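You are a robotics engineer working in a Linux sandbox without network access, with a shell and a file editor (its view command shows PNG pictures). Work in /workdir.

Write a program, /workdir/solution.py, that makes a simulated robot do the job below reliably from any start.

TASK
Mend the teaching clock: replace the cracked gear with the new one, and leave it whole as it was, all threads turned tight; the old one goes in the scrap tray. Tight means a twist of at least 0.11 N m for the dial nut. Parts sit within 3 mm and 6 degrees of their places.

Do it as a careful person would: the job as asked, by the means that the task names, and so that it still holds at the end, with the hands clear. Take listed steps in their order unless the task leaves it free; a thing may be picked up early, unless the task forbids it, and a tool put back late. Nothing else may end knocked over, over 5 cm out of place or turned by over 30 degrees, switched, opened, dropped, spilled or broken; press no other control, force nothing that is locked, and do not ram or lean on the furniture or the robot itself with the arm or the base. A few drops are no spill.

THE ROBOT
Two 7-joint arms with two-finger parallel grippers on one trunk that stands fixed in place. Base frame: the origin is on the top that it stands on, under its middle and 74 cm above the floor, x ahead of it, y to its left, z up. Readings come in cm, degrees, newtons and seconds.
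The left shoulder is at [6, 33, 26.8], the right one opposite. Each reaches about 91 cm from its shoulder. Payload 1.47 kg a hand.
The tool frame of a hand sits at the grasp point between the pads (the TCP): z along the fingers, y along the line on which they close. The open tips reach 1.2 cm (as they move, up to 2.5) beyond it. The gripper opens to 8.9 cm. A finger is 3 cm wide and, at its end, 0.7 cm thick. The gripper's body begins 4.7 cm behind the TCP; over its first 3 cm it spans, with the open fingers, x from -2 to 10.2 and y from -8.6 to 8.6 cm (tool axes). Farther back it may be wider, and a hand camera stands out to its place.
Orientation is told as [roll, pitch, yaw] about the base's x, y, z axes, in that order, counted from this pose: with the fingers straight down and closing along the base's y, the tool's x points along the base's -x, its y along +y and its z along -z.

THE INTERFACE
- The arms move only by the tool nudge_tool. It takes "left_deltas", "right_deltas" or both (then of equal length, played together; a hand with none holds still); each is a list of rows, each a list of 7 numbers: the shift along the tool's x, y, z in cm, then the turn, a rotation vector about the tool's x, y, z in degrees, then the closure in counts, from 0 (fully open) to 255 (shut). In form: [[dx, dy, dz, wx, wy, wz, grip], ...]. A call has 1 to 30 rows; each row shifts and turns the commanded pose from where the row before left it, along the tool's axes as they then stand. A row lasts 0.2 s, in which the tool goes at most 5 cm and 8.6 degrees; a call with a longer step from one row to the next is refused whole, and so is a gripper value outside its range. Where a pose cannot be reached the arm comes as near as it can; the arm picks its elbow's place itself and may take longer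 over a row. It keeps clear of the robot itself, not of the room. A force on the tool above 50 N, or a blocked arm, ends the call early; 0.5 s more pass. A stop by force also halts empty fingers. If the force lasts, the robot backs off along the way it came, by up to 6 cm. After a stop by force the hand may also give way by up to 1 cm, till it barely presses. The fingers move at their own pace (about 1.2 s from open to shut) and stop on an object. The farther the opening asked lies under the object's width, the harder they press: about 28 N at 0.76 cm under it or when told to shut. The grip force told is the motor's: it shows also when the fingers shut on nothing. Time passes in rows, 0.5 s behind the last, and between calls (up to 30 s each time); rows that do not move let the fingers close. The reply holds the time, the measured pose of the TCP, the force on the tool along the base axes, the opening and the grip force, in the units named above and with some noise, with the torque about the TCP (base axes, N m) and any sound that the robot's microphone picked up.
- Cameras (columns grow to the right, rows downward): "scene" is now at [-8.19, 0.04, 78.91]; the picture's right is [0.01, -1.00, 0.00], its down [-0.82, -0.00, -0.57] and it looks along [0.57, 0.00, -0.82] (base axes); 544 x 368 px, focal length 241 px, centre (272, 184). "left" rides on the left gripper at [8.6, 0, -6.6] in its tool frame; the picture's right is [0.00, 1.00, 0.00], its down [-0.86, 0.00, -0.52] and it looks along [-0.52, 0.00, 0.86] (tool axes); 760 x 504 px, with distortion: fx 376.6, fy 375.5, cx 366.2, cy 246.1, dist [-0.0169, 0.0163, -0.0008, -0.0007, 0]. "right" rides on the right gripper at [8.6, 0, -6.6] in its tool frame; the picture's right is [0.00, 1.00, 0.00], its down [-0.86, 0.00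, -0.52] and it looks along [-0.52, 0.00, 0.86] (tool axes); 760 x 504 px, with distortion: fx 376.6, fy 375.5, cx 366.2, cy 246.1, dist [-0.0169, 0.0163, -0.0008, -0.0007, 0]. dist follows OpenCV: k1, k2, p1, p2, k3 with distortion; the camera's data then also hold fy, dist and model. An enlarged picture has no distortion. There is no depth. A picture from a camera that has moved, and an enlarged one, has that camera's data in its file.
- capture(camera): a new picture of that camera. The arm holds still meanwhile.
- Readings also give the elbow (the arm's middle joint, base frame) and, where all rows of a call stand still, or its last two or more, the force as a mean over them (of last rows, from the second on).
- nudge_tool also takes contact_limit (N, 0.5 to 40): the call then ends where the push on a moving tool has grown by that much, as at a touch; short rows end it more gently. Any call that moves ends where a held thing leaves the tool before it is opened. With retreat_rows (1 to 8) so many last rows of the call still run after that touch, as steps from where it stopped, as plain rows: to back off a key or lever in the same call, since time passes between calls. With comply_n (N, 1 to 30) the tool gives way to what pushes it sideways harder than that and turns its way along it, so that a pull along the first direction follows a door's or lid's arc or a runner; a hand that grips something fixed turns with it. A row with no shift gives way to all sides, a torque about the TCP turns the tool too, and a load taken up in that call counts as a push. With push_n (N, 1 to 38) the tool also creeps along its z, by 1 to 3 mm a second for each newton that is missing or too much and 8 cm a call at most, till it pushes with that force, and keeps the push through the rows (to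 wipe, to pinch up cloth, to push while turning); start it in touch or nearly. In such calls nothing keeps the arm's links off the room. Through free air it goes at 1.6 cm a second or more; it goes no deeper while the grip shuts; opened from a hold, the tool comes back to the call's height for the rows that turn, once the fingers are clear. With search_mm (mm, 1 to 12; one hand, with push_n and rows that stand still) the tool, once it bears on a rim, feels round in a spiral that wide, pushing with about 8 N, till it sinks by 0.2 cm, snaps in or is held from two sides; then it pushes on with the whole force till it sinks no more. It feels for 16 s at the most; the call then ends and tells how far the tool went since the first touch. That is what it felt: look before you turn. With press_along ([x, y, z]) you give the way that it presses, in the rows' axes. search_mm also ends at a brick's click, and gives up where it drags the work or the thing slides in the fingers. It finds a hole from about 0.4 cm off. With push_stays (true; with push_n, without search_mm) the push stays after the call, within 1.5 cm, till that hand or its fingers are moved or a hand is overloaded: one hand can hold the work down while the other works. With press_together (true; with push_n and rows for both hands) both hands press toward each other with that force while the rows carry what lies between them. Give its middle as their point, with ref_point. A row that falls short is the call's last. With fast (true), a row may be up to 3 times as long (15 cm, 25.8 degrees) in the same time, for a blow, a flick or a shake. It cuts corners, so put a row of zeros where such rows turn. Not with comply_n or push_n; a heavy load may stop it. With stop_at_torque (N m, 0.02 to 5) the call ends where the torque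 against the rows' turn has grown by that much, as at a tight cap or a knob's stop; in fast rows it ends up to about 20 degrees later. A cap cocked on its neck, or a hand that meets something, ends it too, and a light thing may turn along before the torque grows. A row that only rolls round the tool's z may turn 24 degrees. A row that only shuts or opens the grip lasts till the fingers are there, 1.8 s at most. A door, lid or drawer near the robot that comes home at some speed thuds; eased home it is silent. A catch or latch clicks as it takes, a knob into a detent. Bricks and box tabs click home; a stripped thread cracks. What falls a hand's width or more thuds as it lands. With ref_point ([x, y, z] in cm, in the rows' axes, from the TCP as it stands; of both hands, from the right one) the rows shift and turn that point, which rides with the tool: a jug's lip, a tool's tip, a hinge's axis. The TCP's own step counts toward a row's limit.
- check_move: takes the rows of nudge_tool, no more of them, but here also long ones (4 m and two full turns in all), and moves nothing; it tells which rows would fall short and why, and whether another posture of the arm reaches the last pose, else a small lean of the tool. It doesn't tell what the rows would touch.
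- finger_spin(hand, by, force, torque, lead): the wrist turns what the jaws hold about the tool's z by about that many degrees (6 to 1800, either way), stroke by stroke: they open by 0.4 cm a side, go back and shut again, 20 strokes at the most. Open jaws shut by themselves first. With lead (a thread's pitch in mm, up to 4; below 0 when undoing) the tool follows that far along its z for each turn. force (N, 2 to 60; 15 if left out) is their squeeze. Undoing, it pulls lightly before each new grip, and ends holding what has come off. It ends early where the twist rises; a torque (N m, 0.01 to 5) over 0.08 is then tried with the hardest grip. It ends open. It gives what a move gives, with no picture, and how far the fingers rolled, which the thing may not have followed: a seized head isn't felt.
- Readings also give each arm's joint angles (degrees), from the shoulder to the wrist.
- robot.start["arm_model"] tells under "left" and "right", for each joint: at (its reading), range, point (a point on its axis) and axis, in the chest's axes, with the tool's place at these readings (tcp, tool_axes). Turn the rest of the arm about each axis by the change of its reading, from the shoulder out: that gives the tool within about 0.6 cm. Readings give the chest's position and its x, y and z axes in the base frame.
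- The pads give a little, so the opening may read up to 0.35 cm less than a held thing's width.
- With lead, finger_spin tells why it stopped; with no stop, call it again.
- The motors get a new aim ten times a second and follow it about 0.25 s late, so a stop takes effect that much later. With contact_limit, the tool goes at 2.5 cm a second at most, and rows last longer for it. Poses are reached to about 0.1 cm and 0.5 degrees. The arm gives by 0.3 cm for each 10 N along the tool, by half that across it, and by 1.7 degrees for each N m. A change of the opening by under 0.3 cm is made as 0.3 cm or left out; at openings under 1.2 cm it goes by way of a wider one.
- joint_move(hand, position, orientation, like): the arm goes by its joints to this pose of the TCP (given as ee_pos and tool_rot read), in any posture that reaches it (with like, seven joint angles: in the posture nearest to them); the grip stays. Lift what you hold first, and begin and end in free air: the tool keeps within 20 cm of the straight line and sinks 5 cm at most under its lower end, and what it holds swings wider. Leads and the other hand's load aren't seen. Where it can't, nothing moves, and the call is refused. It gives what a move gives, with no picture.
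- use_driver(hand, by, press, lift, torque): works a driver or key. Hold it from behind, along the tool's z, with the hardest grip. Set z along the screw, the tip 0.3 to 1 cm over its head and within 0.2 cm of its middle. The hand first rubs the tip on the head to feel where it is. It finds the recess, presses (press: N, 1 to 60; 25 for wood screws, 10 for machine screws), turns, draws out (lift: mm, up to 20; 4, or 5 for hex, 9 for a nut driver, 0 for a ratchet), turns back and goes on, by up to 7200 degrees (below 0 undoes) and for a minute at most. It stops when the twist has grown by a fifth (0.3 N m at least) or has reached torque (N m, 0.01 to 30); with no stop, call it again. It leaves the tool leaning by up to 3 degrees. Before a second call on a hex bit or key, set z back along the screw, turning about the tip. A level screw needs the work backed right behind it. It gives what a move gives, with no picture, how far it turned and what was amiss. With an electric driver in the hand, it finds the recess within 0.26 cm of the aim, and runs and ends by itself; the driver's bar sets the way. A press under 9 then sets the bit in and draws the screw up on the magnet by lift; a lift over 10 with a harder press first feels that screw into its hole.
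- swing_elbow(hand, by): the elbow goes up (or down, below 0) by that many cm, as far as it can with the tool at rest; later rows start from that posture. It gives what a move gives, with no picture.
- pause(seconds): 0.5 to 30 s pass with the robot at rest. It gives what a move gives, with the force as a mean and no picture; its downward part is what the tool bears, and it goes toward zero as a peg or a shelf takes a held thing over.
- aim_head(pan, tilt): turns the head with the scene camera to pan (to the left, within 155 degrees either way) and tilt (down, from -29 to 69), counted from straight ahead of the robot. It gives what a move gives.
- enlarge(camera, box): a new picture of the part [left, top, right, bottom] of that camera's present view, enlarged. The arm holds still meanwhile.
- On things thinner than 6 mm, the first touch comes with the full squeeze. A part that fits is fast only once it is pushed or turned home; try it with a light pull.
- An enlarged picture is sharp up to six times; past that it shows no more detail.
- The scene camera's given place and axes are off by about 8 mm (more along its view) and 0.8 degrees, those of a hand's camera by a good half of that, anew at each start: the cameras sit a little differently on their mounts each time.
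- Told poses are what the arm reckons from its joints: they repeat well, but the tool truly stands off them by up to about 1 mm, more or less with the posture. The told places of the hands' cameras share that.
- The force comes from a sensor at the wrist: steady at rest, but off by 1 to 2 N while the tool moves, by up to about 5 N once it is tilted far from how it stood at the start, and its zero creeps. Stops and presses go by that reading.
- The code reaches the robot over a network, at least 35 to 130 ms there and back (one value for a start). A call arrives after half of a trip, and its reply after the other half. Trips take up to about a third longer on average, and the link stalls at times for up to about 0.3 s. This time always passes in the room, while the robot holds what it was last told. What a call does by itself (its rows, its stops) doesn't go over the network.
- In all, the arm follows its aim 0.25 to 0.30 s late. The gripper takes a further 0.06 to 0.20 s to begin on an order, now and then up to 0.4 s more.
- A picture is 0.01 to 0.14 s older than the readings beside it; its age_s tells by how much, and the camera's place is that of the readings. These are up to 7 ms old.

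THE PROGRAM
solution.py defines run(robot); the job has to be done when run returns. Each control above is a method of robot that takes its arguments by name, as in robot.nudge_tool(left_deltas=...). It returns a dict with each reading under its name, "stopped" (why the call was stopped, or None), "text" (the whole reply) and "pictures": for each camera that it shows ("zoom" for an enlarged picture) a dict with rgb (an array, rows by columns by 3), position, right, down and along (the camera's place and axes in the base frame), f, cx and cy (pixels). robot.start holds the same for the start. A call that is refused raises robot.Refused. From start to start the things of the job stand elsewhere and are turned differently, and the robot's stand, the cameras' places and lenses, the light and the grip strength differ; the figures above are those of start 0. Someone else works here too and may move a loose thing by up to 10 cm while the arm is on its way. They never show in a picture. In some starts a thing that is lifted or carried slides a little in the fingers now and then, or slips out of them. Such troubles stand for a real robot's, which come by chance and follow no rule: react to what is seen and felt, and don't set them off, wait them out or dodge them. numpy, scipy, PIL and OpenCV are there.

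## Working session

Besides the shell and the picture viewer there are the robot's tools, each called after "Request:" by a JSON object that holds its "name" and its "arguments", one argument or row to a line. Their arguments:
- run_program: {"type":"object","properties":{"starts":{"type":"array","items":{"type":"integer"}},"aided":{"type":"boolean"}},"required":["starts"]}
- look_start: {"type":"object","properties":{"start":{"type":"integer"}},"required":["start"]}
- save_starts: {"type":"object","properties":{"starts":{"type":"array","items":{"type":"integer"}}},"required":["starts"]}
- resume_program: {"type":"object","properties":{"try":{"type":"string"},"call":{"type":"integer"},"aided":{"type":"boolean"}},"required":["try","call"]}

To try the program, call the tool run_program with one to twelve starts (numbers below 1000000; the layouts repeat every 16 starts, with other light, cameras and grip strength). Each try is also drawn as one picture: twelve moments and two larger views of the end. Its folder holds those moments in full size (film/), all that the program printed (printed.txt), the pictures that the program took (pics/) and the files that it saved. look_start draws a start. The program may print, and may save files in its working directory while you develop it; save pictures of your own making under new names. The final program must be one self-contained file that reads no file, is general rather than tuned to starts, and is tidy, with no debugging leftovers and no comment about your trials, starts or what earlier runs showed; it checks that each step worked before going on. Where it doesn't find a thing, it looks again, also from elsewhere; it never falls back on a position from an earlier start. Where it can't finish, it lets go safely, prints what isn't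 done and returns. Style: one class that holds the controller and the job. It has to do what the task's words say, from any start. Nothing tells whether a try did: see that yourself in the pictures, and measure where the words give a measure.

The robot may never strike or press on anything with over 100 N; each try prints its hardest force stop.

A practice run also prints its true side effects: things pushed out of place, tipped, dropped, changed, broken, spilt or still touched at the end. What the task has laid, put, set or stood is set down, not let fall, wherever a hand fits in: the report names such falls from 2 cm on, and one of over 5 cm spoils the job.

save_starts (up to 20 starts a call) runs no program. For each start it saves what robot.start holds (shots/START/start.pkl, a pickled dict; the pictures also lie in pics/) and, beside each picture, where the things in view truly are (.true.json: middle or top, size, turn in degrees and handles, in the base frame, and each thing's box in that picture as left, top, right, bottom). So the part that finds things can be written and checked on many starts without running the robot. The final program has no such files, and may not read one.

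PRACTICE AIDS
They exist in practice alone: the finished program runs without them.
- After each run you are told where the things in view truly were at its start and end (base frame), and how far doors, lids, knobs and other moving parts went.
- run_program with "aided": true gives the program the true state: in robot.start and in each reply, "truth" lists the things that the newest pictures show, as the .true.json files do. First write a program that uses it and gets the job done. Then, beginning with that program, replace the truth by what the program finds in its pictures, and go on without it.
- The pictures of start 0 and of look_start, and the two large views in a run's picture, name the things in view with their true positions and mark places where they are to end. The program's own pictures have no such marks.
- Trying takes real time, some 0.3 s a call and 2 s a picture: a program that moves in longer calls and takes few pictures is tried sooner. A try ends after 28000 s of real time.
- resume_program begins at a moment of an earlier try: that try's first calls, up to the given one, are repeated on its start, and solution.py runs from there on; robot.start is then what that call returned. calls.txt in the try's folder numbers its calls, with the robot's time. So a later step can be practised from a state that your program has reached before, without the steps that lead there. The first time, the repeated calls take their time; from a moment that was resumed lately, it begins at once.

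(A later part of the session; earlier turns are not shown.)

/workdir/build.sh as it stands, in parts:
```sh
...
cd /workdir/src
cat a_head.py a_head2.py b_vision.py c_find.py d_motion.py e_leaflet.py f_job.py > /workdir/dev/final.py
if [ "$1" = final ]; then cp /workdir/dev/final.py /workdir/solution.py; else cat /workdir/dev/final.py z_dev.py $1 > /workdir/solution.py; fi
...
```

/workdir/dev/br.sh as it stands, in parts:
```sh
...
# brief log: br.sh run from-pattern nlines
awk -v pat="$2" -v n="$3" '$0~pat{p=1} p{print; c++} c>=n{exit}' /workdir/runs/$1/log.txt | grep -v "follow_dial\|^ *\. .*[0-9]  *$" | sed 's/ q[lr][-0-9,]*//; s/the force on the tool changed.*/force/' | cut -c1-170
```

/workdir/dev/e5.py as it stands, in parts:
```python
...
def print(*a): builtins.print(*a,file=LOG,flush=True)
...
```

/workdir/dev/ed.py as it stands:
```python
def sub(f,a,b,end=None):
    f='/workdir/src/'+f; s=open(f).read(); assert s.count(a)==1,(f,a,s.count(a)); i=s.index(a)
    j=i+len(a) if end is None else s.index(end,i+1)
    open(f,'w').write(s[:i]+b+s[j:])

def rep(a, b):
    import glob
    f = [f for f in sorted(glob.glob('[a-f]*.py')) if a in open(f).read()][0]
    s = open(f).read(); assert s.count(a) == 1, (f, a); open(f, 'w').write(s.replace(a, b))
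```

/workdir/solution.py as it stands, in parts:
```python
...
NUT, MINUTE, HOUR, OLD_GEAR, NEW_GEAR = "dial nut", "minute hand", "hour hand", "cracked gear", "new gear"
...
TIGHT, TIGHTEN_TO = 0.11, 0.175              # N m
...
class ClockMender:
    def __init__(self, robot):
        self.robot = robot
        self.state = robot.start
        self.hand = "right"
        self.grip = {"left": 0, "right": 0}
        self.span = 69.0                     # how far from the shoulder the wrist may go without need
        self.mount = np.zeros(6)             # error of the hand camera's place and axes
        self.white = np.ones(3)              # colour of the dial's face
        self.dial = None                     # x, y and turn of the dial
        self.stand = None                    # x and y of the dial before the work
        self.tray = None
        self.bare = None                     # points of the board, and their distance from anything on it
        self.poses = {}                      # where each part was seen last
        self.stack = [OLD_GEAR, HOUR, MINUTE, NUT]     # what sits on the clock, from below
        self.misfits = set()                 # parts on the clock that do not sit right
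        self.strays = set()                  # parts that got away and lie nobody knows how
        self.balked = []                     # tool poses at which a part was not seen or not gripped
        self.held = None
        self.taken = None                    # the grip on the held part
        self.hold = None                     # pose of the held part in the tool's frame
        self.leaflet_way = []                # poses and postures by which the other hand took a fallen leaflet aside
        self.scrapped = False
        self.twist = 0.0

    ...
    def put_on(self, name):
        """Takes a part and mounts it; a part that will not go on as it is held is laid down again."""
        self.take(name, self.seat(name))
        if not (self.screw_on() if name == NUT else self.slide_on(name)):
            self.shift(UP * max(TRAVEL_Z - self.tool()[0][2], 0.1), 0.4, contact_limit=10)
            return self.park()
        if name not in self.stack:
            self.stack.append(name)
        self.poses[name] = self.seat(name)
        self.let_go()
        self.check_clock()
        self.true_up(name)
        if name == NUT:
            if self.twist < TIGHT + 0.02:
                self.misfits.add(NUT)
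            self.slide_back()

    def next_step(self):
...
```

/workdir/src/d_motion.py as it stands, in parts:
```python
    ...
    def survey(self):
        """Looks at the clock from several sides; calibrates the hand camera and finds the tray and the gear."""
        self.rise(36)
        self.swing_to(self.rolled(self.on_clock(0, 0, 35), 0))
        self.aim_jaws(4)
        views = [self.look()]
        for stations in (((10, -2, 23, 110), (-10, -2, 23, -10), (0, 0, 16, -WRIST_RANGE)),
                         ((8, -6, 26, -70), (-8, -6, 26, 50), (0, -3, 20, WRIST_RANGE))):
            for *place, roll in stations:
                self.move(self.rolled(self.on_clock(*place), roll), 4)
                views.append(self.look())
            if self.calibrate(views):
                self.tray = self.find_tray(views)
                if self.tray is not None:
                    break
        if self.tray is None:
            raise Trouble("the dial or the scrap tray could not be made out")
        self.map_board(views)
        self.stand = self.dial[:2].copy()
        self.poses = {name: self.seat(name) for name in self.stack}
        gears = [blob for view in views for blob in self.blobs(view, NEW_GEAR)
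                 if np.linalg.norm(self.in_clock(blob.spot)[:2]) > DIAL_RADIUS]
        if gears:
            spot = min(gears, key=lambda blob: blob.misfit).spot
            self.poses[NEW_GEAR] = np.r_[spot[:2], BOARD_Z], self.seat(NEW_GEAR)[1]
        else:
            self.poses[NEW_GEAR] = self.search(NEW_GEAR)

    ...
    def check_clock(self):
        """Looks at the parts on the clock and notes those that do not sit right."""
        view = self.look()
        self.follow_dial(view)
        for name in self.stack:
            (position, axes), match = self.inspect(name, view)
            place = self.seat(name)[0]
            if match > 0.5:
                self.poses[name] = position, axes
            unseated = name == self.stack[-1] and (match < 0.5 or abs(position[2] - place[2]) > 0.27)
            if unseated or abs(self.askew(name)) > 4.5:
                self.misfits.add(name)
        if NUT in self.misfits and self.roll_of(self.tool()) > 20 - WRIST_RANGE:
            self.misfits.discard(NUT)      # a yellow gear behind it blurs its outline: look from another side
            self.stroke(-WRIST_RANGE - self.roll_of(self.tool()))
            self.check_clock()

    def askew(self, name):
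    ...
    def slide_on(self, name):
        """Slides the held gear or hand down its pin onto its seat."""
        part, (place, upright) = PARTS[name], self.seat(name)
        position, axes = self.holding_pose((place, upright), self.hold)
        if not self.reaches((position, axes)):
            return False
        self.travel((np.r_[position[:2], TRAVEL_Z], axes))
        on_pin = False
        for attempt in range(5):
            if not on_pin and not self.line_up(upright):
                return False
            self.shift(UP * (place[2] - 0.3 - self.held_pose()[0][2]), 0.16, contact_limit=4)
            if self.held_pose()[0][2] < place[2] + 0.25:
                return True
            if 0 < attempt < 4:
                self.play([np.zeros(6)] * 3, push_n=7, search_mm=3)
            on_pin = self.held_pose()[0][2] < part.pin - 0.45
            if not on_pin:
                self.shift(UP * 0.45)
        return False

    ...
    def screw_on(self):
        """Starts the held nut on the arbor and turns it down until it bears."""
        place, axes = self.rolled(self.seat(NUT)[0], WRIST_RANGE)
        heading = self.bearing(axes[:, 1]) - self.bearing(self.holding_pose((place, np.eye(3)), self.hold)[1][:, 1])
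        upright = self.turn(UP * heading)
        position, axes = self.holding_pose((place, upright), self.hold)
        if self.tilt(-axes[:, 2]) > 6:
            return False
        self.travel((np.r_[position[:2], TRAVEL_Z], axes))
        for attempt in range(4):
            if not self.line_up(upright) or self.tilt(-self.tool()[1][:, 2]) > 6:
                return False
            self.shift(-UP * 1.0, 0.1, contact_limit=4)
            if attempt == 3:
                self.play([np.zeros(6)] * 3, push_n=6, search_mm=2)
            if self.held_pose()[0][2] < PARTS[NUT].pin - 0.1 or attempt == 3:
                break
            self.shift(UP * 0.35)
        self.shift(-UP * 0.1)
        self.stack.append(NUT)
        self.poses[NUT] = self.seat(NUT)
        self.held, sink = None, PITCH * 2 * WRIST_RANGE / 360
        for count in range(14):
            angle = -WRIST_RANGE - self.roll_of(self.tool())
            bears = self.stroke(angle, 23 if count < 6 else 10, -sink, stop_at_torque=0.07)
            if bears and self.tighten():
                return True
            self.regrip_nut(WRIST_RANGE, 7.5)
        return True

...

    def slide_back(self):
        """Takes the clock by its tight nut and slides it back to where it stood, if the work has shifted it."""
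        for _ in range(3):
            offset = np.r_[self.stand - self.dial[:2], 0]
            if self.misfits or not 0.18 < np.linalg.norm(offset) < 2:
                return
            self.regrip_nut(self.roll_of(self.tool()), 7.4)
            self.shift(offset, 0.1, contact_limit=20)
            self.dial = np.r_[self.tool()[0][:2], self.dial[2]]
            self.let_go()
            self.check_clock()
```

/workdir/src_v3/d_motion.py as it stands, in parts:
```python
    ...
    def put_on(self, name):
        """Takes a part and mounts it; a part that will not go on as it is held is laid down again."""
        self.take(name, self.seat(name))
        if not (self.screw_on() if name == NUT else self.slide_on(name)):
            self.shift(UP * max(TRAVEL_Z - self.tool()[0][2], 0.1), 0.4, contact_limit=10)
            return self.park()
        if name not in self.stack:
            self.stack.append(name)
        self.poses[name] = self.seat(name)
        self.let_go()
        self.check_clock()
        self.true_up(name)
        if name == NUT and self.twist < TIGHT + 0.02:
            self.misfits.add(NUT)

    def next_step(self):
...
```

```bash
cd /workdir; for r in 035_start94 036_start113 036_start94 045_start159 045_start146 045_start153 035_start95; do echo "== $r"; sed -n '/> t=.*slide_on(new gear)/,/= slide_on/p' runs/$r/log.txt | grep "cont=\|sear\|check_hold\| n[0-9]* [a-z]" | sed 's/ q[lr][-0-9,]*//' | cut -c1-175; done; grep -h "sear" -B0 runs/04[4569]*/log.txt | grep -o "F\[[^]]*\]" | python -c "
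import sys,numpy as np
v=np.array([eval(l[1:]) for l in sys.stdin]); s=np.sort(np.hypot(v[:,0],v[:,1])); print(len(s),np.round(s,0))"
```

```text
== 035_start94
   = check_hold() (v26,True) hold [-0.35  0.1   3.58] [  5.4  -9.8 -59.8] at <-0.00 -4.17 9.60|-1.1 -0.8 -0.1>
   = check_hold() (v28,True) hold [-0.29  0.03  3.55] [  5.5  -8.5 -59.8] at <0.12 -4.15 4.61|-0.5 -1.2 0.4>
  . #162 t=235.7 n13 cont=4 <-0.09 -3.94 7.10|179.4 -9.7 -59.5> roll 20 F[0.6, -0.1, 1.2] Mz 0.00 op 1.60 STOP the force on the tool changed by as mu 
  . #163 t=237.1 n7 cont=4 <-0.09 -3.94 7.10|179.4 -9.7 -59.5> roll 20 F[0.7, -0.7, 0.9] Mz 0.00 op 1.60 STOP the force on the tool changed by as mu 
  . #164 t=248.3 n3 push=7sear=3 <-0.16 -3.84 7.08|179.9 -10.1 -60.5> roll 19 F[-0.2, -0.8, 1.3] Mz 0.00 op 1.60 STOP it sank and bears again, or is held fr 
  . #165 t=249.6 n7 cont=4 <-0.17 -3.85 7.07|179.9 -10.1 -60.5> roll 19 F[0.4, -0.6, 0.9] Mz 0.00 op 1.60 STOP the force on the tool changed by as mu 
  . #166 t=258.2 n3 push=7sear=3 <-0.29 -3.80 7.00|-179.0 -12.0 -60.4> roll 20 F[0.5, -1.0, 0.6] Mz 0.00 op 1.60 STOP it sank and bears again, or is held fr 
  . #167 t=259.5 n7 cont=4 <-0.30 -3.80 7.01|-179.0 -11.9 -60.4> roll 20 F[0.1, -0.7, 0.9] Mz 0.01 op 1.60 STOP the force on the tool changed by as mu 
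  . #168 t=268.4 n3 push=7sear=3 <-0.31 -3.79 6.99|-178.5 -13.6 -60.6> roll 20 F[0.7, -0.3, 1.2] Mz 0.00 op 1.60 STOP it sank and bears again, or is held fr 
  . #169 t=269.6 n7 cont=4 <-0.32 -3.80 6.98|-178.5 -13.6 -60.6> roll 20 F[0.3, 0.0, 0.9] Mz -0.01 op 1.60 STOP the force on the tool changed by as mu 
  . #170 t=278.6 n3 push=7sear=3 <-0.38 -3.75 6.94|-178.1 -15.2 -60.4> roll 20 F[0.4, -0.9, 1.1] Mz 0.00 op 1.60 STOP it sank and bears again, or is held fr 
  . #171 t=279.8 n6 cont=4 <-0.38 -3.75 6.95|-178.1 -15.2 -60.4> roll 20 F[0.4, -0.5, 0.8] Mz -0.01 op 1.60 STOP the force on the tool changed by as mu 
  . #172 t=287.3 n3 push=7sear=3 <-0.33 -3.65 6.28|-178.9 -15.2 -59.7> roll 20 F[-0.1, 0.1, 0.8] Mz 0.00 op 1.60 STOP it sank and bears again, or is held fr 
  . #173 t=288.6 n2 cont=4 <-0.33 -3.66 6.28|-178.9 -15.2 -59.7> roll 20 F[0.1, -0.1, 0.9] Mz 0.01 op 1.60 STOP the force on the tool changed by as mu 
== 036_start113
   = check_hold() (v26,True) hold [-0.31  0.07  3.68] [  4.9 -12.1 -44.8] at <-0.10 -4.06 9.58|0.7 0.8 -0.2>
   = check_hold() (v28,True) hold [-0.31 -0.02  3.65] [  4.5 -10.8 -44.9] at <0.13 -4.16 4.73|-0.9 -1.3 0.4>
  . #159 t=236.5 n14 cont=4 <-0.30 -3.88 7.78|179.7 -11.4 -45.1> roll 16 F[-0.6, 0.1, -0.4] Mz -0.02 op 1.56 STOP the force on the tool changed by as mu 
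   = check_hold() (v30,True) hold [-0.29  0.03  3.6 ] [  4.8 -11.2 -44.8] at <-0.02 -4.25 4.68|0.2 0.3 -0.2>
  . #168 t=243.8 n14 cont=4 <-0.25 -3.89 7.86|180.0 -11.8 -45.2> roll 16 F[-0.4, -0.1, -0.4] Mz -0.02 op 1.56 STOP the force on the tool changed by as mu 
  . #169 t=248.5 n3 push=7sear=3 <-0.27 -3.88 7.08|179.8 -11.4 -44.8> roll 16 F[0.0, 0.0, 0.7] Mz -0.02 op 1.56 STOP it sank and bears again, or is held fr 
  . #170 t=249.7 n7 cont=4 <-0.27 -3.88 7.09|179.8 -11.4 -44.8> roll 16 F[-0.2, 0.3, 0.3] Mz -0.02 op 1.56 STOP the force on the tool changed by as mu 
  . #172 t=251.8 n7 cont=4 <-0.26 -3.89 7.12|179.8 -11.4 -41.8> roll 19 F[-0.4, 0.3, 0.3] Mz -0.02 op 1.56 STOP the force on the tool changed by as mu 
  . #174 t=253.9 n7 cont=4 <-0.24 -3.90 7.12|179.8 -11.4 -47.8> roll 13 F[-0.4, 0.6, 0.2] Mz -0.03 op 1.56 STOP the force on the tool changed by as mu 
  . #176 t=256.1 n7 cont=4 <-0.28 -3.91 7.10|179.8 -11.5 -39.9> roll 21 F[-0.6, 0.3, 0.2] Mz -0.03 op 1.56 STOP the force on the tool changed by as mu 
  . #177 t=266.8 n3 push=7sear=3 <-0.37 -3.87 6.35|180.0 -11.2 -39.6> roll 22 F[-0.5, 0.3, 0.5] Mz -0.01 op 1.56 STOP it sank and bears again, or is held fr 
  . #178 t=268.0 n2 cont=4 <-0.38 -3.91 6.35|180.0 -11.2 -39.7> roll 22 F[-0.6, 0.3, 0.2] Mz -0.01 op 1.56 STOP the force on the tool changed by as mu 
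== 036_start94
   = check_hold() (v26,True) hold [-0.29  0.09  3.62] [  6.2 -10.  -59.8] at <0.00 -4.07 9.60|-0.5 -1.0 -0.0>
   = check_hold() (v28,True) hold [-0.28 -0.01  3.55] [  6.3  -9.1 -59.7] at <-0.00 -4.18 4.65|-0.4 -0.6 0.0>
  . #162 t=233.8 n14 cont=4 <-0.20 -3.86 7.83|179.6 -10.6 -59.9> roll 20 F[0.0, 0.2, 0.1] Mz -0.01 op 1.60 STOP the force on the tool changed by as mu 
   = check_hold() (v30,True) hold [-0.22  0.04  3.58] [  6.4  -9.1 -59.7] at <-0.04 -4.23 4.71|0.2 -0.4 0.0>
  . #166 t=236.6 n14 cont=4 <-0.18 -3.86 7.81|179.6 -10.6 -59.9> roll 20 F[-0.4, 0.0, 0.0] Mz 0.01 op 1.60 STOP the force on the tool changed by as mu 
  . #167 t=244.0 n3 push=7sear=3 <-0.14 -3.90 7.09|179.7 -9.9 -60.1> roll 20 F[-0.2, -0.6, 1.3] Mz 0.01 op 1.60 STOP it sank and bears again, or is held fr 
  . #168 t=245.2 n7 cont=4 <-0.14 -3.90 7.10|179.6 -9.9 -60.1> roll 20 F[0.1, -0.8, 1.1] Mz 0.01 op 1.60 STOP the force on the tool changed by as mu 
  . #170 t=247.3 n7 cont=4 <-0.13 -3.91 7.08|179.6 -9.9 -57.1> roll 23 F[-0.2, -0.2, 0.3] Mz 0.00 op 1.60 STOP the force on the tool changed by as mu 
  . #172 t=249.4 n7 cont=4 <-0.11 -3.87 7.06|179.7 -9.9 -63.2> roll 16 F[0.1, 0.2, 0.3] Mz 0.00 op 1.60 STOP the force on the tool changed by as mu 
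  . #174 t=251.5 n7 cont=4 <-0.14 -3.92 7.11|179.6 -10.0 -55.3> roll 24 F[0.2, -0.2, 0.3] Mz 0.00 op 1.60 STOP the force on the tool changed by as mu 
  . #175 t=259.6 n3 push=7sear=3 <-0.18 -3.79 6.38|179.7 -9.7 -55.4> roll 24 F[-0.4, -0.5, 1.5] Mz 0.01 op 1.60 STOP it sank and bears again, or is held fr 
  . #176 t=260.9 n2 cont=4 <-0.18 -3.84 6.37|179.7 -9.8 -55.4> roll 24 F[-0.2, 0.1, 1.1] Mz 0.00 op 1.60 STOP the force on the tool changed by as mu 
== 045_start159
   = check_hold() (v26,True) hold [-0.32  0.06  3.63] [  6.  -10.2 -59.8] at <0.11 -4.29 9.60|-0.6 -0.3 0.2>
   = check_hold() (v28,True) hold [-0.35  0.    3.66] [  5.8  -9.9 -59.8] at <-0.02 -4.23 4.63|-0.4 -0.1 0.2>
  . #167 t=244.9 n14 cont=4 <-0.20 -3.94 7.92|-179.9 -10.9 -59.9> roll 18 F[0.4, 0.1, 0.7] Mz 0.02 op 1.59 STOP the force on the tool changed by as mu 
   = check_hold() (v30,True) hold [-0.35  0.04  3.61] [  5.7  -9.7 -59.8] at <-0.08 -4.23 4.73|-0.0 -0.3 0.1>
  . #174 t=250.3 n14 cont=4 <-0.10 -3.94 7.91|-179.9 -10.9 -60.4> roll 18 F[-0.3, -0.5, 0.3] Mz 0.04 op 1.59 STOP the force on the tool changed by as mu 
  . #175 t=253.3 n3 push=7sear=3 <-0.08 -3.96 7.28|179.9 -11.3 -60.4> roll 17 F[0.8, -0.6, 1.1] Mz 0.03 op 1.59 STOP it sank and bears again, or is held fr 
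  . #176 t=254.5 n8 cont=4 <-0.08 -3.96 7.28|179.9 -11.3 -60.4> roll 17 F[0.7, -0.5, 1.1] Mz 0.03 op 1.59 STOP the force on the tool changed by as mu 
  . #177 t=268.0 n3 push=7sear=3 <-0.17 -3.86 6.44|-179.5 -10.6 -60.4> roll 18 F[0.2, -0.2, 1.4] Mz 0.03 op 1.59 STOP it sank and bears again, or is held fr 
  . #178 t=269.3 n3 cont=4 <-0.16 -3.88 6.44|-179.5 -10.6 -60.4> roll 18 F[0.1, -0.4, 0.9] Mz 0.04 op 1.59 STOP the force on the tool changed by as mu 
== 045_start146
   = check_hold() (v26,True) hold [-0.05 -0.01  3.38] [-0.8 -1.5 45. ] at <0.04 -4.30 9.84|-1.0 1.0 -0.2>
   = check_hold() (v28,True) hold [-0.11  0.01  3.45] [-0.2 -1.5 45. ] at <0.07 -4.19 4.65|0.4 -0.1 -0.2>
  . #168 t=243.3 n14 cont=4 <0.02 -4.18 7.23|179.7 -1.3 45.0> roll 35 F[-0.4, -0.6, 0.2] Mz 0.01 op 1.55 STOP the force on the tool changed by as mu 
  . #169 t=244.6 n9 cont=4 <0.03 -4.20 7.22|179.7 -1.4 45.0> roll 35 F[-0.2, -0.4, 0.8] Mz 0.02 op 1.55 STOP the force on the tool changed by as mu 
  . #170 t=251.7 n3 push=7sear=3 <-0.06 -4.30 6.88|-179.7 -1.9 44.6> roll 35 F[-0.8, -0.5, 1.4] Mz 0.01 op 1.55 STOP it sank and bears again, or is held fr 
  . #171 t=252.8 n6 cont=4 <-0.06 -4.29 6.85|-179.8 -1.8 44.6> roll 35 F[-0.5, 0.0, 0.1] Mz 0.00 op 1.55 STOP the force on the tool changed by as mu 
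  . #172 t=257.2 n3 push=7sear=3 <-0.02 -4.17 6.15|179.9 -1.6 44.7> roll 35 F[-0.1, -0.2, 0.4] Mz 0.01 op 1.55 STOP it sank and bears again, or is held fr 
  . #173 t=258.5 n2 cont=4 <0.02 -4.16 6.15|179.9 -1.6 44.7> roll 35 F[-0.4, 0.0, 0.4] Mz 0.01 op 1.55 STOP the force on the tool changed by as mu 
== 045_start153
   = check_hold() (v29,True) hold [-0.24 -0.09  3.69] [  6.7 -10.4 -59.7] at <0.02 -4.15 9.58|0.4 -0.4 -0.2>
   = check_hold() (v31,True) hold [-0.28 -0.11  3.7 ] [  6.5  -9.1 -59.7] at <0.03 -4.17 4.64|-0.8 -1.1 0.4>
  . #190 t=322.7 n14 cont=4 <-0.22 -3.89 7.91|179.2 -10.8 -60.1> roll 19 F[-0.4, -1.0, 0.7] Mz 0.03 op 1.60 STOP the force on the tool changed by as mu 
   = check_hold() (v33,True) hold [-0.24 -0.04  3.6 ] [  6.3  -9.1 -59.7] at <0.02 -4.23 4.75|-0.1 -0.3 -0.2>
  . #199 t=330.8 n14 cont=4 <-0.27 -3.84 6.91|179.1 -10.3 -59.6> roll 19 F[-0.1, -0.9, 0.0] Mz 0.02 op 1.60 STOP the force on the tool changed by as mu 
  . #200 t=348.0 n3 push=7sear=3 <-0.42 -3.71 6.39|-179.2 -12.5 -60.0> roll 19 F[-3.2, 6.4, 6.7] Mz 0.04 op 1.60  
  . #201 t=349.2 n3 cont=4 <-0.41 -3.71 6.39|-179.2 -12.5 -60.0> roll 19 F[-0.6, -0.7, 0.8] Mz 0.04 op 1.60 STOP the force on the tool changed by as mu 
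== 035_start95
   = check_hold() (v26,True) hold [-0.26  0.11  3.64] [  5.7 -11.1 -59.8] at <-0.11 -4.16 9.71|-0.4 0.7 0.1>
   = check_hold() (v28,True) hold [-0.31  0.08  3.62] [  5.  -10.3 -59.9] at <0.05 -4.22 4.70|-1.2 -0.3 0.0>
  . #158 t=234.8 n14 cont=4 <-0.13 -3.86 7.89|-179.2 -11.0 -60.2> roll 18 F[-0.5, -0.2, 0.5] Mz 0.02 op 1.60 STOP the force on the tool changed by as mu 
   = check_hold() (v30,True) hold [-0.29  0.1   3.61] [  5.5 -10.7 -59.8] at <0.04 -4.23 4.72|0.6 0.0 -0.0>
  . #167 t=241.9 n14 cont=4 <-0.16 -3.82 7.85|-179.1 -11.4 -60.2> roll 18 F[-0.3, -0.2, 0.3] Mz -0.01 op 1.60 STOP the force on the tool changed by as mu 
  . #168 t=245.4 n3 push=7sear=3 <-0.15 -3.89 7.12|-179.2 -11.1 -60.2> roll 18 F[-0.2, -0.1, 1.1] Mz -0.01 op 1.60 STOP it sank and bears again, or is held fr 
  . #169 t=246.7 n7 cont=4 <-0.15 -3.89 7.12|-179.2 -11.1 -60.2> roll 18 F[-0.1, -0.1, 0.6] Mz -0.01 op 1.60 STOP the force on the tool changed by as mu 
  . #170 t=254.0 n3 push=7sear=3 <-0.21 -3.79 6.44|-178.9 -10.8 -60.3> roll 18 F[-0.3, 0.0, 1.1] Mz -0.01 op 1.60 STOP it sank and bears again, or is held fr 
  . #171 t=255.3 n3 cont=4 <-0.21 -3.81 6.44|-178.9 -10.8 -60.3> roll 18 F[-0.6, -0.1, 1.3] Mz -0.01 op 1.60 STOP the force on the tool changed by as mu 
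52 [0. 0. 0. 0. 0. 0. 0. 0. 0. 0. 0. 0. 0. 0. 0. 0. 0. 0. 0. 0. 0. 0. 0. 0.
 0. 0. 0. 1. 1. 1. 1. 1. 1. 1. 1. 1. 1. 1. 1. 1. 1. 1. 1. 1. 1. 1. 1. 1.
 1. 1. 1. 7.]
```

```bash
cd /workdir/src; export OMP_NUM_THREADS=1; PYTHONPATH=$PYTHONPATH:../dev python - <<'E'
from ed import rep, sub
rep('''        self.stand = None                    # x and y of the dial before the work
''','')
rep('''        self.stand = self.dial[:2].copy()
''','')
rep('''        for attempt in range(5):
            if not on_pin and''','''        for attempt in range(4):
            if not on_pin and''')
rep('''            if 0 < attempt < 4:
''','''            if 0 < attempt < 3:      # more feeling around than this could drag the loose dial along
''')
s=open('d_motion.py').read(); i=s.index('\n    def slide_back'); j=s.index('self.check_clock()\n',i)+len('self.check_clock()\n')
open('d_motion.py','w').write(s[:i]+s[j:])
rep('''        if name == NUT:
            if self.twist < TIGHT + 0.02:
                self.misfits.add(NUT)
            self.slide_back()
''','''        if name == NUT and self.twist < TIGHT + 0.02:
            self.misfits.add(NUT)
''')
E
cd ..; awk 'length>120' src/[a-f]*.py; ./build.sh final; diff dev/final_047.py solution.py; md5sum solution.py; cp -r src src_v9
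```

```text
1792 /workdir/dev/final.py
1323a1324,1327
>         if NUT in self.misfits and self.roll_of(self.tool()) > 20 - WRIST_RANGE:
>             self.misfits.discard(NUT)      # a yellow gear behind it blurs its outline: look from another side
>             self.stroke(-WRIST_RANGE - self.roll_of(self.tool()))
>             self.check_clock()
1367c1371
<         for attempt in range(7):
---
>         for attempt in range(4):
1373c1377
<             if attempt > 0:
---
>             if 0 < attempt < 3:      # more feeling around than this could drag the loose dial along
9f7831b1553b7d4aa0bbef3afe09c2ac  solution.py
```

Request:
{"name": "run_program", "arguments": {
  "starts": [260,261,262,263,264,265,266,267,268,269,270,271]
}}

```text
start 260: the program ran to its end; ended at 463 s after 311 calls; force stops 0; side effects: none; picture: runs/051_start260/film.png
truly, at the start (base frame, cm): teaching clock dial middle [51.9, -20.4, 4.5], turned 4.0 degrees; new gear middle [70.8, -26.1, 1.9], turned 4.0 degrees; hour hand middle [53.3, -20.3, 4.9], turned 4.0 degrees; minute hand middle [51.6, -16.3, 6.3], turned 94.0 degrees; dial nut middle [51.9, -20.4, 7.8], turned 4.0 degrees; cracked gear middle [52.2, -24.6, 3.9], turned 4.0 degrees; scrap tray top [27.4, -14.0, 1.2], turned 4.0 degrees; leaflet middle [37.6, 9.7, 13.3], turned -3.0 degrees; clock lesson board middle [51.9, -20.4, 0.9], turned 4.0 degrees; scrap tray middle [27.4, -14.0, 1.9], turned 4.0 degrees
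truly, at the end (base frame, cm): teaching clock dial middle [51.8, -20.4, 4.5], turned 4.0 degrees; new gear middle [52.1, -24.6, 3.9], turned 4.0 degrees; hour hand middle [53.3, -20.3, 4.9], turned 4.0 degrees; minute hand middle [51.5, -16.4, 6.3], turned 94.0 degrees; dial nut middle [51.8, -20.4, 7.8], turned -127.0 degrees; cracked gear middle [27.1, -13.9, 2.3], turned 5.0 degrees; scrap tray top [27.4, -14.0, 1.2], turned 4.0 degrees; clock lesson board middle [51.9, -20.4, 0.9], turned 4.0 degrees; scrap tray middle [27.4, -14.0, 1.9], turned 4.0 degrees; leaflet middle [37.6, 9.7, 13.3], turned -3.0 degrees
The clock is mended; the nut took 0.20 N m.

start 261: the program ran to its end; ended at 500 s after 331 calls; force stops 0; side effects: none; picture: runs/051_start261/film.png
truly, at the start (base frame, cm): teaching clock dial middle [58.8, -21.3, 4.5], turned 6.0 degrees; new gear middle [78.0, -26.2, 1.9], turned 6.0 degrees; hour hand middle [60.3, -21.1, 4.9], turned 6.0 degrees; minute hand middle [58.4, -17.2, 6.3], turned 96.0 degrees; dial nut middle [58.8, -21.3, 7.8], turned 6.0 degrees; cracked gear middle [59.3, -25.4, 3.9], turned 6.0 degrees; scrap tray top [34.1, -16.0, 1.2], turned 6.0 degrees; leaflet middle [37.8, 13.2, 13.3], turned -11.0 degrees; scrap tray middle [34.1, -16.0, 1.9], turned 6.0 degrees; clock lesson board middle [58.8, -21.3, 0.9], turned 6.0 degrees
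truly, at the end (base frame, cm): teaching clock dial middle [58.8, -21.4, 4.5], turned 7.0 degrees; new gear middle [59.3, -25.5, 3.9], turned 8.0 degrees; hour hand middle [60.2, -21.2, 4.9], turned 7.0 degrees; minute hand middle [58.3, -17.3, 6.3], turned 96.0 degrees; dial nut middle [58.8, -21.4, 7.8], turned -121.0 degrees; cracked gear middle [34.2, -16.0, 2.3], turned 7.0 degrees; scrap tray top [34.1, -16.0, 1.2], turned 6.0 degrees; clock lesson board middle [58.9, -21.3, 0.9], turned 6.0 degrees; scrap tray middle [34.1, -16.0, 1.9], turned 6.0 degrees; leaflet middle [37.8, 13.2, 13.3], turned -11.0 degrees
The clock is mended; the nut took 0.18 N m.

start 262: the program ran to its end; ended at 519 s after 349 calls; force stops 0; side effects: none; picture: runs/051_start262/film.png
truly, at the start (base frame, cm): teaching clock dial middle [42.2, -10.2, 4.5], turned 44.0 degrees; new gear middle [60.4, -2.3, 1.9], turned 44.0 degrees; hour hand middle [43.3, -9.2, 4.9], turned 44.0 degrees; minute hand middle [39.4, -7.3, 6.3], turned 134.0 degrees; dial nut middle [42.2, -10.2, 7.8], turned 44.0 degrees; cracked gear middle [45.2, -13.2, 3.9], turned 44.0 degrees; scrap tray top [19.5, -21.2, 1.2], turned 44.0 degrees; leaflet middle [22.7, 19.6, 13.3], turned 62.0 degrees; clock lesson board middle [42.2, -10.2, 0.9], turned 44.0 degrees
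truly, at the end (base frame, cm): teaching clock dial middle [42.2, -10.2, 4.5], turned 44.0 degrees; new gear middle [45.2, -13.2, 3.9], turned 44.0 degrees; hour hand middle [43.3, -9.2, 4.9], turned 44.0 degrees; minute hand middle [39.3, -7.4, 6.3], turned 136.0 degrees; dial nut middle [42.2, -10.2, 7.8], turned 141.0 degrees; cracked gear middle [19.6, -21.0, 2.3], turned 29.0 degrees; scrap tray top [19.5, -21.2, 1.2], turned 44.0 degrees; clock lesson board middle [42.3, -10.2, 0.9], turned 44.0 degrees; scrap tray middle [19.5, -21.2, 1.9], turned 44.0 degrees; leaflet middle [22.7, 19.6, 13.3], turned 62.0 degrees
The clock is mended; the nut took 0.18 N m.

start 263: the program ran to its end; ended at 768 s after 456 calls; force stops 0; side effects: none; picture: runs/051_start263/film.png
truly, at the start (base frame, cm): teaching clock dial middle [49.1, -20.0, 4.5], turned 7.0 degrees; new gear middle [68.3, -24.9, 1.9], turned 7.0 degrees; hour hand middle [50.6, -19.9, 4.9], turned 7.0 degrees; minute hand middle [48.7, -16.0, 6.3], turned 97.0 degrees; dial nut middle [49.1, -20.0, 7.8], turned 7.0 degrees; cracked gear middle [49.6, -24.2, 3.9], turned 7.0 degrees; scrap tray top [24.4, -14.8, 1.2], turned 7.0 degrees; clock lesson board middle [49.1, -20.0, 0.9], turned 7.0 degrees; leaflet middle [35.2, 15.7, 13.3], turned -11.0 degrees; scrap tray middle [24.4, -14.8, 1.9], turned 7.0 degrees
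truly, at the end (base frame, cm): teaching clock dial middle [49.1, -20.0, 4.5], turned 7.0 degrees; new gear middle [49.7, -24.2, 3.9], turned 7.0 degrees; hour hand middle [50.6, -19.9, 4.9], turned 6.0 degrees; minute hand middle [48.8, -16.0, 6.3], turned 95.0 degrees; dial nut middle [49.1, -20.0, 7.8], turned -125.0 degrees; cracked gear middle [24.4, -14.7, 2.3], turned 7.0 degrees; scrap tray top [24.4, -14.8, 1.2], turned 7.0 degrees; clock lesson board middle [49.2, -20.0, 0.9], turned 7.0 degrees; scrap tray middle [24.4, -14.8, 1.9], turned 7.0 degrees; leaflet middle [35.2, 15.7, 13.3], turned -11.0 degrees
The clock is mended; the nut took 0.19 N m.

start 264: the program ran to its end; ended at 452 s after 298 calls; force stops 0; side effects: none; picture: runs/051_start264/film.png
truly, at the start (base frame, cm): teaching clock dial middle [44.9, 2.2, 4.5], turned 49.0 degrees; new gear middle [62.2, 11.7, 1.9], turned 49.0 degrees; hour hand middle [45.8, 3.3, 4.9], turned 49.0 degrees; minute hand middle [41.8, 4.8, 6.3], turned 139.0 degrees; dial nut middle [44.9, 2.2, 7.8], turned 49.0 degrees; cracked gear middle [48.1, -0.6, 3.9], turned 49.0 degrees; scrap tray top [23.2, -10.9, 1.2], turned 49.0 degrees; leaflet middle [28.6, 30.5, 13.3], turned 46.0 degrees; clock lesson board middle [44.9, 2.2, 0.9], turned 49.0 degrees; scrap tray middle [23.2, -10.9, 1.9], turned 49.0 degrees
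truly, at the end (base frame, cm): teaching clock dial middle [44.9, 2.2, 4.5], turned 49.0 degrees; new gear middle [48.1, -0.6, 3.9], turned 50.0 degrees; hour hand middle [45.9, 3.2, 4.9], turned 48.0 degrees; minute hand middle [41.8, 4.8, 6.3], turned 140.0 degrees; dial nut middle [44.9, 2.2, 7.8], turned 8.0 degrees; cracked gear middle [23.2, -10.8, 2.3], turned 51.0 degrees; scrap tray top [23.2, -10.9, 1.2], turned 49.0 degrees; clock lesson board middle [44.9, 2.2, 0.9], turned 49.0 degrees; scrap tray middle [23.2, -10.9, 1.9], turned 49.0 degrees; leaflet middle [28.6, 30.5, 13.3], turned 46.0 degrees
The clock is mended; the nut took 0.20 N m.

start 265: the program ran to its end; ended at 605 s after 380 calls; force stops 0; side effects: none; picture: runs/051_start265/film.png
truly, at the start (base frame, cm): teaching clock dial middle [54.3, 2.6, 4.5], turned 46.0 degrees; hour hand middle [55.8, 2.5, 4.9], turned -6.0 degrees; minute hand middle [57.5, 5.1, 6.3], turned 38.0 degrees; dial nut middle [54.3, 2.6, 7.8], turned 46.0 degrees; cracked gear middle [57.3, -0.3, 3.9], turned 46.0 degrees; scrap tray top [31.8, -9.0, 1.2], turned 46.0 degrees; scrap tray middle [31.8, -9.0, 1.9], turned 46.0 degrees; clock lesson board middle [54.3, 2.6, 0.9], turned 46.0 degrees
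truly, at the end (base frame, cm): teaching clock dial middle [54.4, 2.5, 4.5], turned 46.0 degrees; new gear middle [57.4, -0.4, 3.9], turned 57.0 degrees; hour hand middle [55.4, 3.6, 4.9], turned 45.0 degrees; minute hand middle [51.4, 5.3, 6.3], turned 136.0 degrees; dial nut middle [54.4, 2.5, 7.8], turned -62.0 degrees; cracked gear middle [31.8, -8.9, 2.3], turned 48.0 degrees; scrap tray top [31.9, -9.0, 1.2], turned 46.0 degrees; leaflet middle [76.4, 13.7, 10.1], turned -176.0 degrees; clock lesson board middle [54.3, 2.6, 0.9], turned 46.0 degrees; scrap tray middle [31.9, -9.0, 1.9], turned 46.0 degrees
The clock is mended; the nut took 0.19 N m.

start 266: the program ran to its end; ended at 433 s after 282 calls; force stops 0; side effects: none; picture: runs/051_start266/film.png
truly, at the start (base frame, cm): teaching clock dial middle [50.2, -23.8, 4.5], turned -3.0 degrees; new gear middle [68.3, -31.9, 1.9], turned -3.0 degrees; hour hand middle [51.6, -23.9, 4.9], turned -3.0 degrees; minute hand middle [50.4, -19.8, 6.3], turned 87.0 degrees; dial nut middle [50.2, -23.8, 7.8], turned -3.0 degrees; cracked gear middle [50.0, -28.0, 3.9], turned -3.0 degrees; scrap tray top [26.7, -14.4, 1.2], turned -3.0 degrees; leaflet middle [26.5, 12.6, 13.3], turned 1.0 degrees; clock lesson board middle [50.2, -23.8, 0.9], turned -3.0 degrees; scrap tray middle [26.7, -14.4, 1.9], turned -3.0 degrees
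truly, at the end (base frame, cm): teaching clock dial middle [50.1, -23.8, 4.5], turned -3.0 degrees; new gear middle [49.9, -28.0, 3.9], turned -3.0 degrees; hour hand middle [51.5, -23.9, 4.9], turned -3.0 degrees; minute hand middle [50.3, -19.8, 6.3], turned 87.0 degrees; dial nut middle [50.1, -23.8, 7.8], turned -115.0 degrees; cracked gear middle [26.0, -14.6, 2.3], turned -3.0 degrees; scrap tray top [26.7, -14.4, 1.2], turned -3.0 degrees; clock lesson board middle [50.2, -23.8, 0.9], turned -3.0 degrees; scrap tray middle [26.7, -14.4, 1.9], turned -3.0 degrees
The clock is mended; the nut took 0.19 N m.

start 267: the program ran to its end; ended at 596 s after 364 calls; force stops 0; side effects: none; picture: runs/051_start267/film.png
truly, at the start (base frame, cm): teaching clock dial middle [46.0, -5.5, 4.5], turned 40.0 degrees; scrap tray top [22.4, -14.8, 1.2], turned 40.0 degrees; leaflet middle [43.8, -10.8, 10.0], turned 45.0 degrees; clock lesson board middle [45.9, -5.5, 0.9], turned 40.0 degrees; scrap tray middle [22.4, -14.8, 1.9], turned 40.0 degrees
truly, at the end (base frame, cm): teaching clock dial middle [45.9, -5.6, 4.5], turned 40.0 degrees; new gear middle [48.7, -8.8, 3.9], turned 39.0 degrees; hour hand middle [47.0, -4.6, 4.9], turned 40.0 degrees; minute hand middle [43.4, -2.4, 6.3], turned 129.0 degrees; dial nut middle [45.9, -5.5, 7.8], turned 9.0 degrees; cracked gear middle [22.5, -14.8, 2.3], turned 42.0 degrees; scrap tray top [22.4, -14.8, 1.2], turned 40.0 degrees; leaflet middle [43.1, -10.6, 10.1], turned 47.0 degrees; scrap tray middle [22.4, -14.8, 1.9], turned 40.0 degrees; clock lesson board middle [45.9, -5.5, 0.9], turned 40.0 degrees
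The clock is mended; the nut took 0.19 N m.

start 268: the program ran to its end; ended at 532 s after 374 calls; force stops 0; side effects: none; picture: runs/051_start268/film.png
truly, at the start (base frame, cm): teaching clock dial middle [36.9, 2.8, 4.5], turned 135.0 degrees; new gear middle [28.9, 20.9, 1.9], turned 135.0 degrees; hour hand middle [35.9, 3.8, 4.9], turned 135.0 degrees; minute hand middle [34.0, 0.0, 6.3], turned -135.0 degrees; dial nut middle [36.9, 2.8, 7.8], turned 135.0 degrees; cracked gear middle [39.9, 5.8, 3.9], turned 135.0 degrees; scrap tray top [48.1, -19.9, 1.2], turned 135.0 degrees; clock lesson board middle [36.9, 2.8, 0.9], turned 135.0 degrees; leaflet middle [21.6, -24.4, 13.3], turned 136.0 degrees; scrap tray middle [48.1, -19.9, 1.9], turned 135.0 degrees
truly, at the end (base frame, cm): teaching clock dial middle [36.9, 2.8, 4.5], turned 135.0 degrees; new gear middle [39.9, 5.7, 3.9], turned 134.0 degrees; hour hand middle [35.8, 3.8, 4.9], turned 135.0 degrees; minute hand middle [34.1, -0.1, 6.3], turned -135.0 degrees; dial nut middle [36.9, 2.8, 7.8], turned 173.0 degrees; cracked gear middle [48.0, -19.8, 2.3], turned 135.0 degrees; scrap tray top [48.1, -19.9, 1.2], turned 135.0 degrees; clock lesson board middle [36.9, 2.8, 0.9], turned 135.0 degrees; leaflet middle [21.6, -24.4, 13.3], turned 136.0 degrees; scrap tray middle [48.1, -19.9, 1.9], turned 135.0 degrees
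The clock is mended; the nut took 0.19 N m.

start 269: the program ran to its end; ended at 429 s after 303 calls; force stops 0; side effects: none; picture: runs/051_start269/film.png
truly, at the start (base frame, cm): teaching clock dial middle [57.3, -20.7, 4.5], turned 8.0 degrees; new gear middle [76.6, -25.2, 1.9], turned 8.0 degrees; hour hand middle [58.8, -20.5, 4.9], turned 8.0 degrees; minute hand middle [56.8, -16.7, 6.3], turned 98.0 degrees; dial nut middle [57.3, -20.7, 7.8], turned 8.0 degrees; cracked gear middle [57.9, -24.9, 3.9], turned 8.0 degrees; scrap tray top [32.5, -15.9, 1.2], turned 8.0 degrees; clock lesson board middle [57.3, -20.7, 0.9], turned 8.0 degrees; leaflet middle [33.2, 14.6, 13.3], turned -14.0 degrees; scrap tray middle [32.5, -15.9, 1.9], turned 8.0 degrees
truly, at the end (base frame, cm): teaching clock dial middle [57.3, -20.7, 4.5], turned 8.0 degrees; new gear middle [57.9, -24.9, 3.9], turned 8.0 degrees; hour hand middle [58.8, -20.5, 4.9], turned 7.0 degrees; minute hand middle [56.8, -16.7, 6.3], turned 97.0 degrees; dial nut middle [57.3, -20.7, 7.8], turned -119.0 degrees; cracked gear middle [32.2, -16.0, 2.3], turned 8.0 degrees; scrap tray top [32.5, -15.9, 1.2], turned 8.0 degrees; clock lesson board middle [57.3, -20.7, 0.9], turned 8.0 degrees; scrap tray middle [32.5, -15.9, 1.9], turned 8.0 degrees; leaflet middle [33.2, 14.6, 13.3], turned -14.0 degrees
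The clock is mended; the nut took 0.20 N m.

start 270: the program ran to its end; ended at 494 s after 349 calls; force stops 0; side effects: none; picture: runs/051_start270/film.png
truly, at the start (base frame, cm): teaching clock dial middle [55.1, 5.6, 4.5], turned 50.0 degrees; new gear middle [72.5, 15.2, 1.9], turned 50.0 degrees; hour hand middle [56.1, 6.7, 4.9], turned 50.0 degrees; minute hand middle [52.0, 8.2, 6.3], turned 140.0 degrees; dial nut middle [55.1, 5.6, 7.8], turned 50.0 degrees; cracked gear middle [58.3, 2.9, 3.9], turned 50.0 degrees; scrap tray top [33.5, -7.5, 1.2], turned 50.0 degrees; leaflet middle [21.6, 20.9, 13.3], turned 54.0 degrees; clock lesson board middle [55.1, 5.6, 0.9], turned 50.0 degrees; scrap tray middle [33.5, -7.5, 1.9], turned 50.0 degrees
truly, at the end (base frame, cm): teaching clock dial middle [55.2, 5.6, 4.5], turned 50.0 degrees; new gear middle [58.5, 2.9, 3.9], turned 55.0 degrees; hour hand middle [56.2, 6.7, 4.9], turned 49.0 degrees; minute hand middle [52.3, 8.3, 6.3], turned 137.0 degrees; dial nut middle [55.2, 5.6, 7.8], turned 41.0 degrees; cracked gear middle [33.6, -7.4, 2.3], turned 50.0 degrees; scrap tray top [33.6, -7.5, 1.2], turned 50.0 degrees; clock lesson board middle [55.2, 5.6, 0.9], turned 50.0 degrees; scrap tray middle [33.6, -7.5, 1.9], turned 50.0 degrees; leaflet middle [21.6, 20.9, 13.3], turned 54.0 degrees
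The clock is mended; the nut took 0.18 N m.

start 271: the program ran to its end; ended at 452 s after 306 calls; force stops 0; side effects: none; picture: runs/051_start271/film.png
truly, at the start (base frame, cm): teaching clock dial middle [55.6, 6.0, 4.5], turned 48.0 degrees; new gear middle [73.1, 15.2, 1.9], turned 48.0 degrees; hour hand middle [56.5, 7.1, 4.9], turned 48.0 degrees; minute hand middle [52.5, 8.7, 6.3], turned 138.0 degrees; dial nut middle [55.6, 6.0, 7.8], turned 48.0 degrees; cracked gear middle [58.7, 3.3, 3.9], turned 48.0 degrees; scrap tray top [33.6, -6.6, 1.2], turned 48.0 degrees; leaflet middle [20.6, 24.7, 13.3], turned 46.0 degrees; clock lesson board middle [55.6, 6.0, 0.9], turned 48.0 degrees; scrap tray middle [33.6, -6.6, 1.9], turned 48.0 degrees
truly, at the end (base frame, cm): teaching clock dial middle [55.6, 6.1, 4.5], turned 48.0 degrees; new gear middle [58.7, 3.3, 3.9], turned 60.0 degrees; hour hand middle [56.6, 7.2, 4.9], turned 49.0 degrees; minute hand middle [52.6, 8.8, 6.3], turned 138.0 degrees; dial nut middle [55.6, 6.1, 7.8], turned 9.0 degrees; cracked gear middle [33.7, -6.4, 2.3], turned 50.0 degrees; scrap tray top [33.7, -6.5, 1.2], turned 48.0 degrees; clock lesson board middle [55.6, 6.1, 0.9], turned 48.0 degrees; scrap tray middle [33.7, -6.5, 1.9], turned 48.0 degrees; leaflet middle [20.6, 24.7, 13.3], turned 46.0 degrees
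The clock is mended; the nut took 0.18 N m.
```

```bash
cd /workdir; md5sum solution.py runs/051_start263/solution.py; export OMP_NUM_THREADS=1; python - <<'E'
import glob,os,cv2,numpy as np,json
for d in sorted(glob.glob('runs/051_start*')):
    P=[os.path.basename(f)[:-4] for f in sorted(glob.glob(d+'/pics/*.png'))]
    print(d[5:],len(P),'pics; zooms',sum('zoom' in p for p in P), open(d+'/printed.txt').read().strip())
def sheet(run,out,cols=10):
    fs=[f for f in sorted(glob.glob(f'runs/{run}/pics/*.png')) if ('left' in f or 'right' in f) and int(os.path.basename(f)[:3])>60]
    ims=[]
    for f in fs:
        im=cv2.resize(cv2.imread(f)[40:440,130:630],(190,152),interpolation=cv2.INTER_AREA); cv2.putText(im,os.path.basename(f)[:3],(3,16),0,.55,(0,255,255),2); ims.append(im)
    while len(ims)%cols: ims.append(np.zeros_like(ims[0]))
    cv2.imwrite(out,np.vstack([np.hstack(ims[i:i+cols]) for i in range(0,len(ims),cols)]))
for s in (263,262,265,271): sheet(f'051_start{s}',f'pics/s{s}.png')
E
```

```text
9f7831b1553b7d4aa0bbef3afe09c2ac  solution.py
9f7831b1553b7d4aa0bbef3afe09c2ac  runs/051_start263/solution.py
051_start260 61 pics; zooms 16 The clock is mended; the nut took 0.20 N m.
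051_start261 51 pics; zooms 13 The clock is mended; the nut took 0.18 N m.
051_start262 71 pics; zooms 20 The clock is mended; the nut took 0.18 N m.
051_start263 120 pics; zooms 41 The clock is mended; the nut took 0.19 N m.
051_start264 55 pics; zooms 14 The clock is mended; the nut took 0.20 N m.
051_start265 65 pics; zooms 18 The clock is mended; the nut took 0.19 N m.
051_start266 51 pics; zooms 13 The clock is mended; the nut took 0.19 N m.
051_start267 60 pics; zooms 15 The clock is mended; the nut took 0.19 N m.
051_start268 54 pics; zooms 13 The clock is mended; the nut took 0.19 N m.
051_start269 53 pics; zooms 14 The clock is mended; the nut took 0.20 N m.
051_start270 63 pics; zooms 18 The clock is mended; the nut took 0.18 N m.
051_start271 55 pics; zooms 15 The clock is mended; the nut took 0.18 N m.
```

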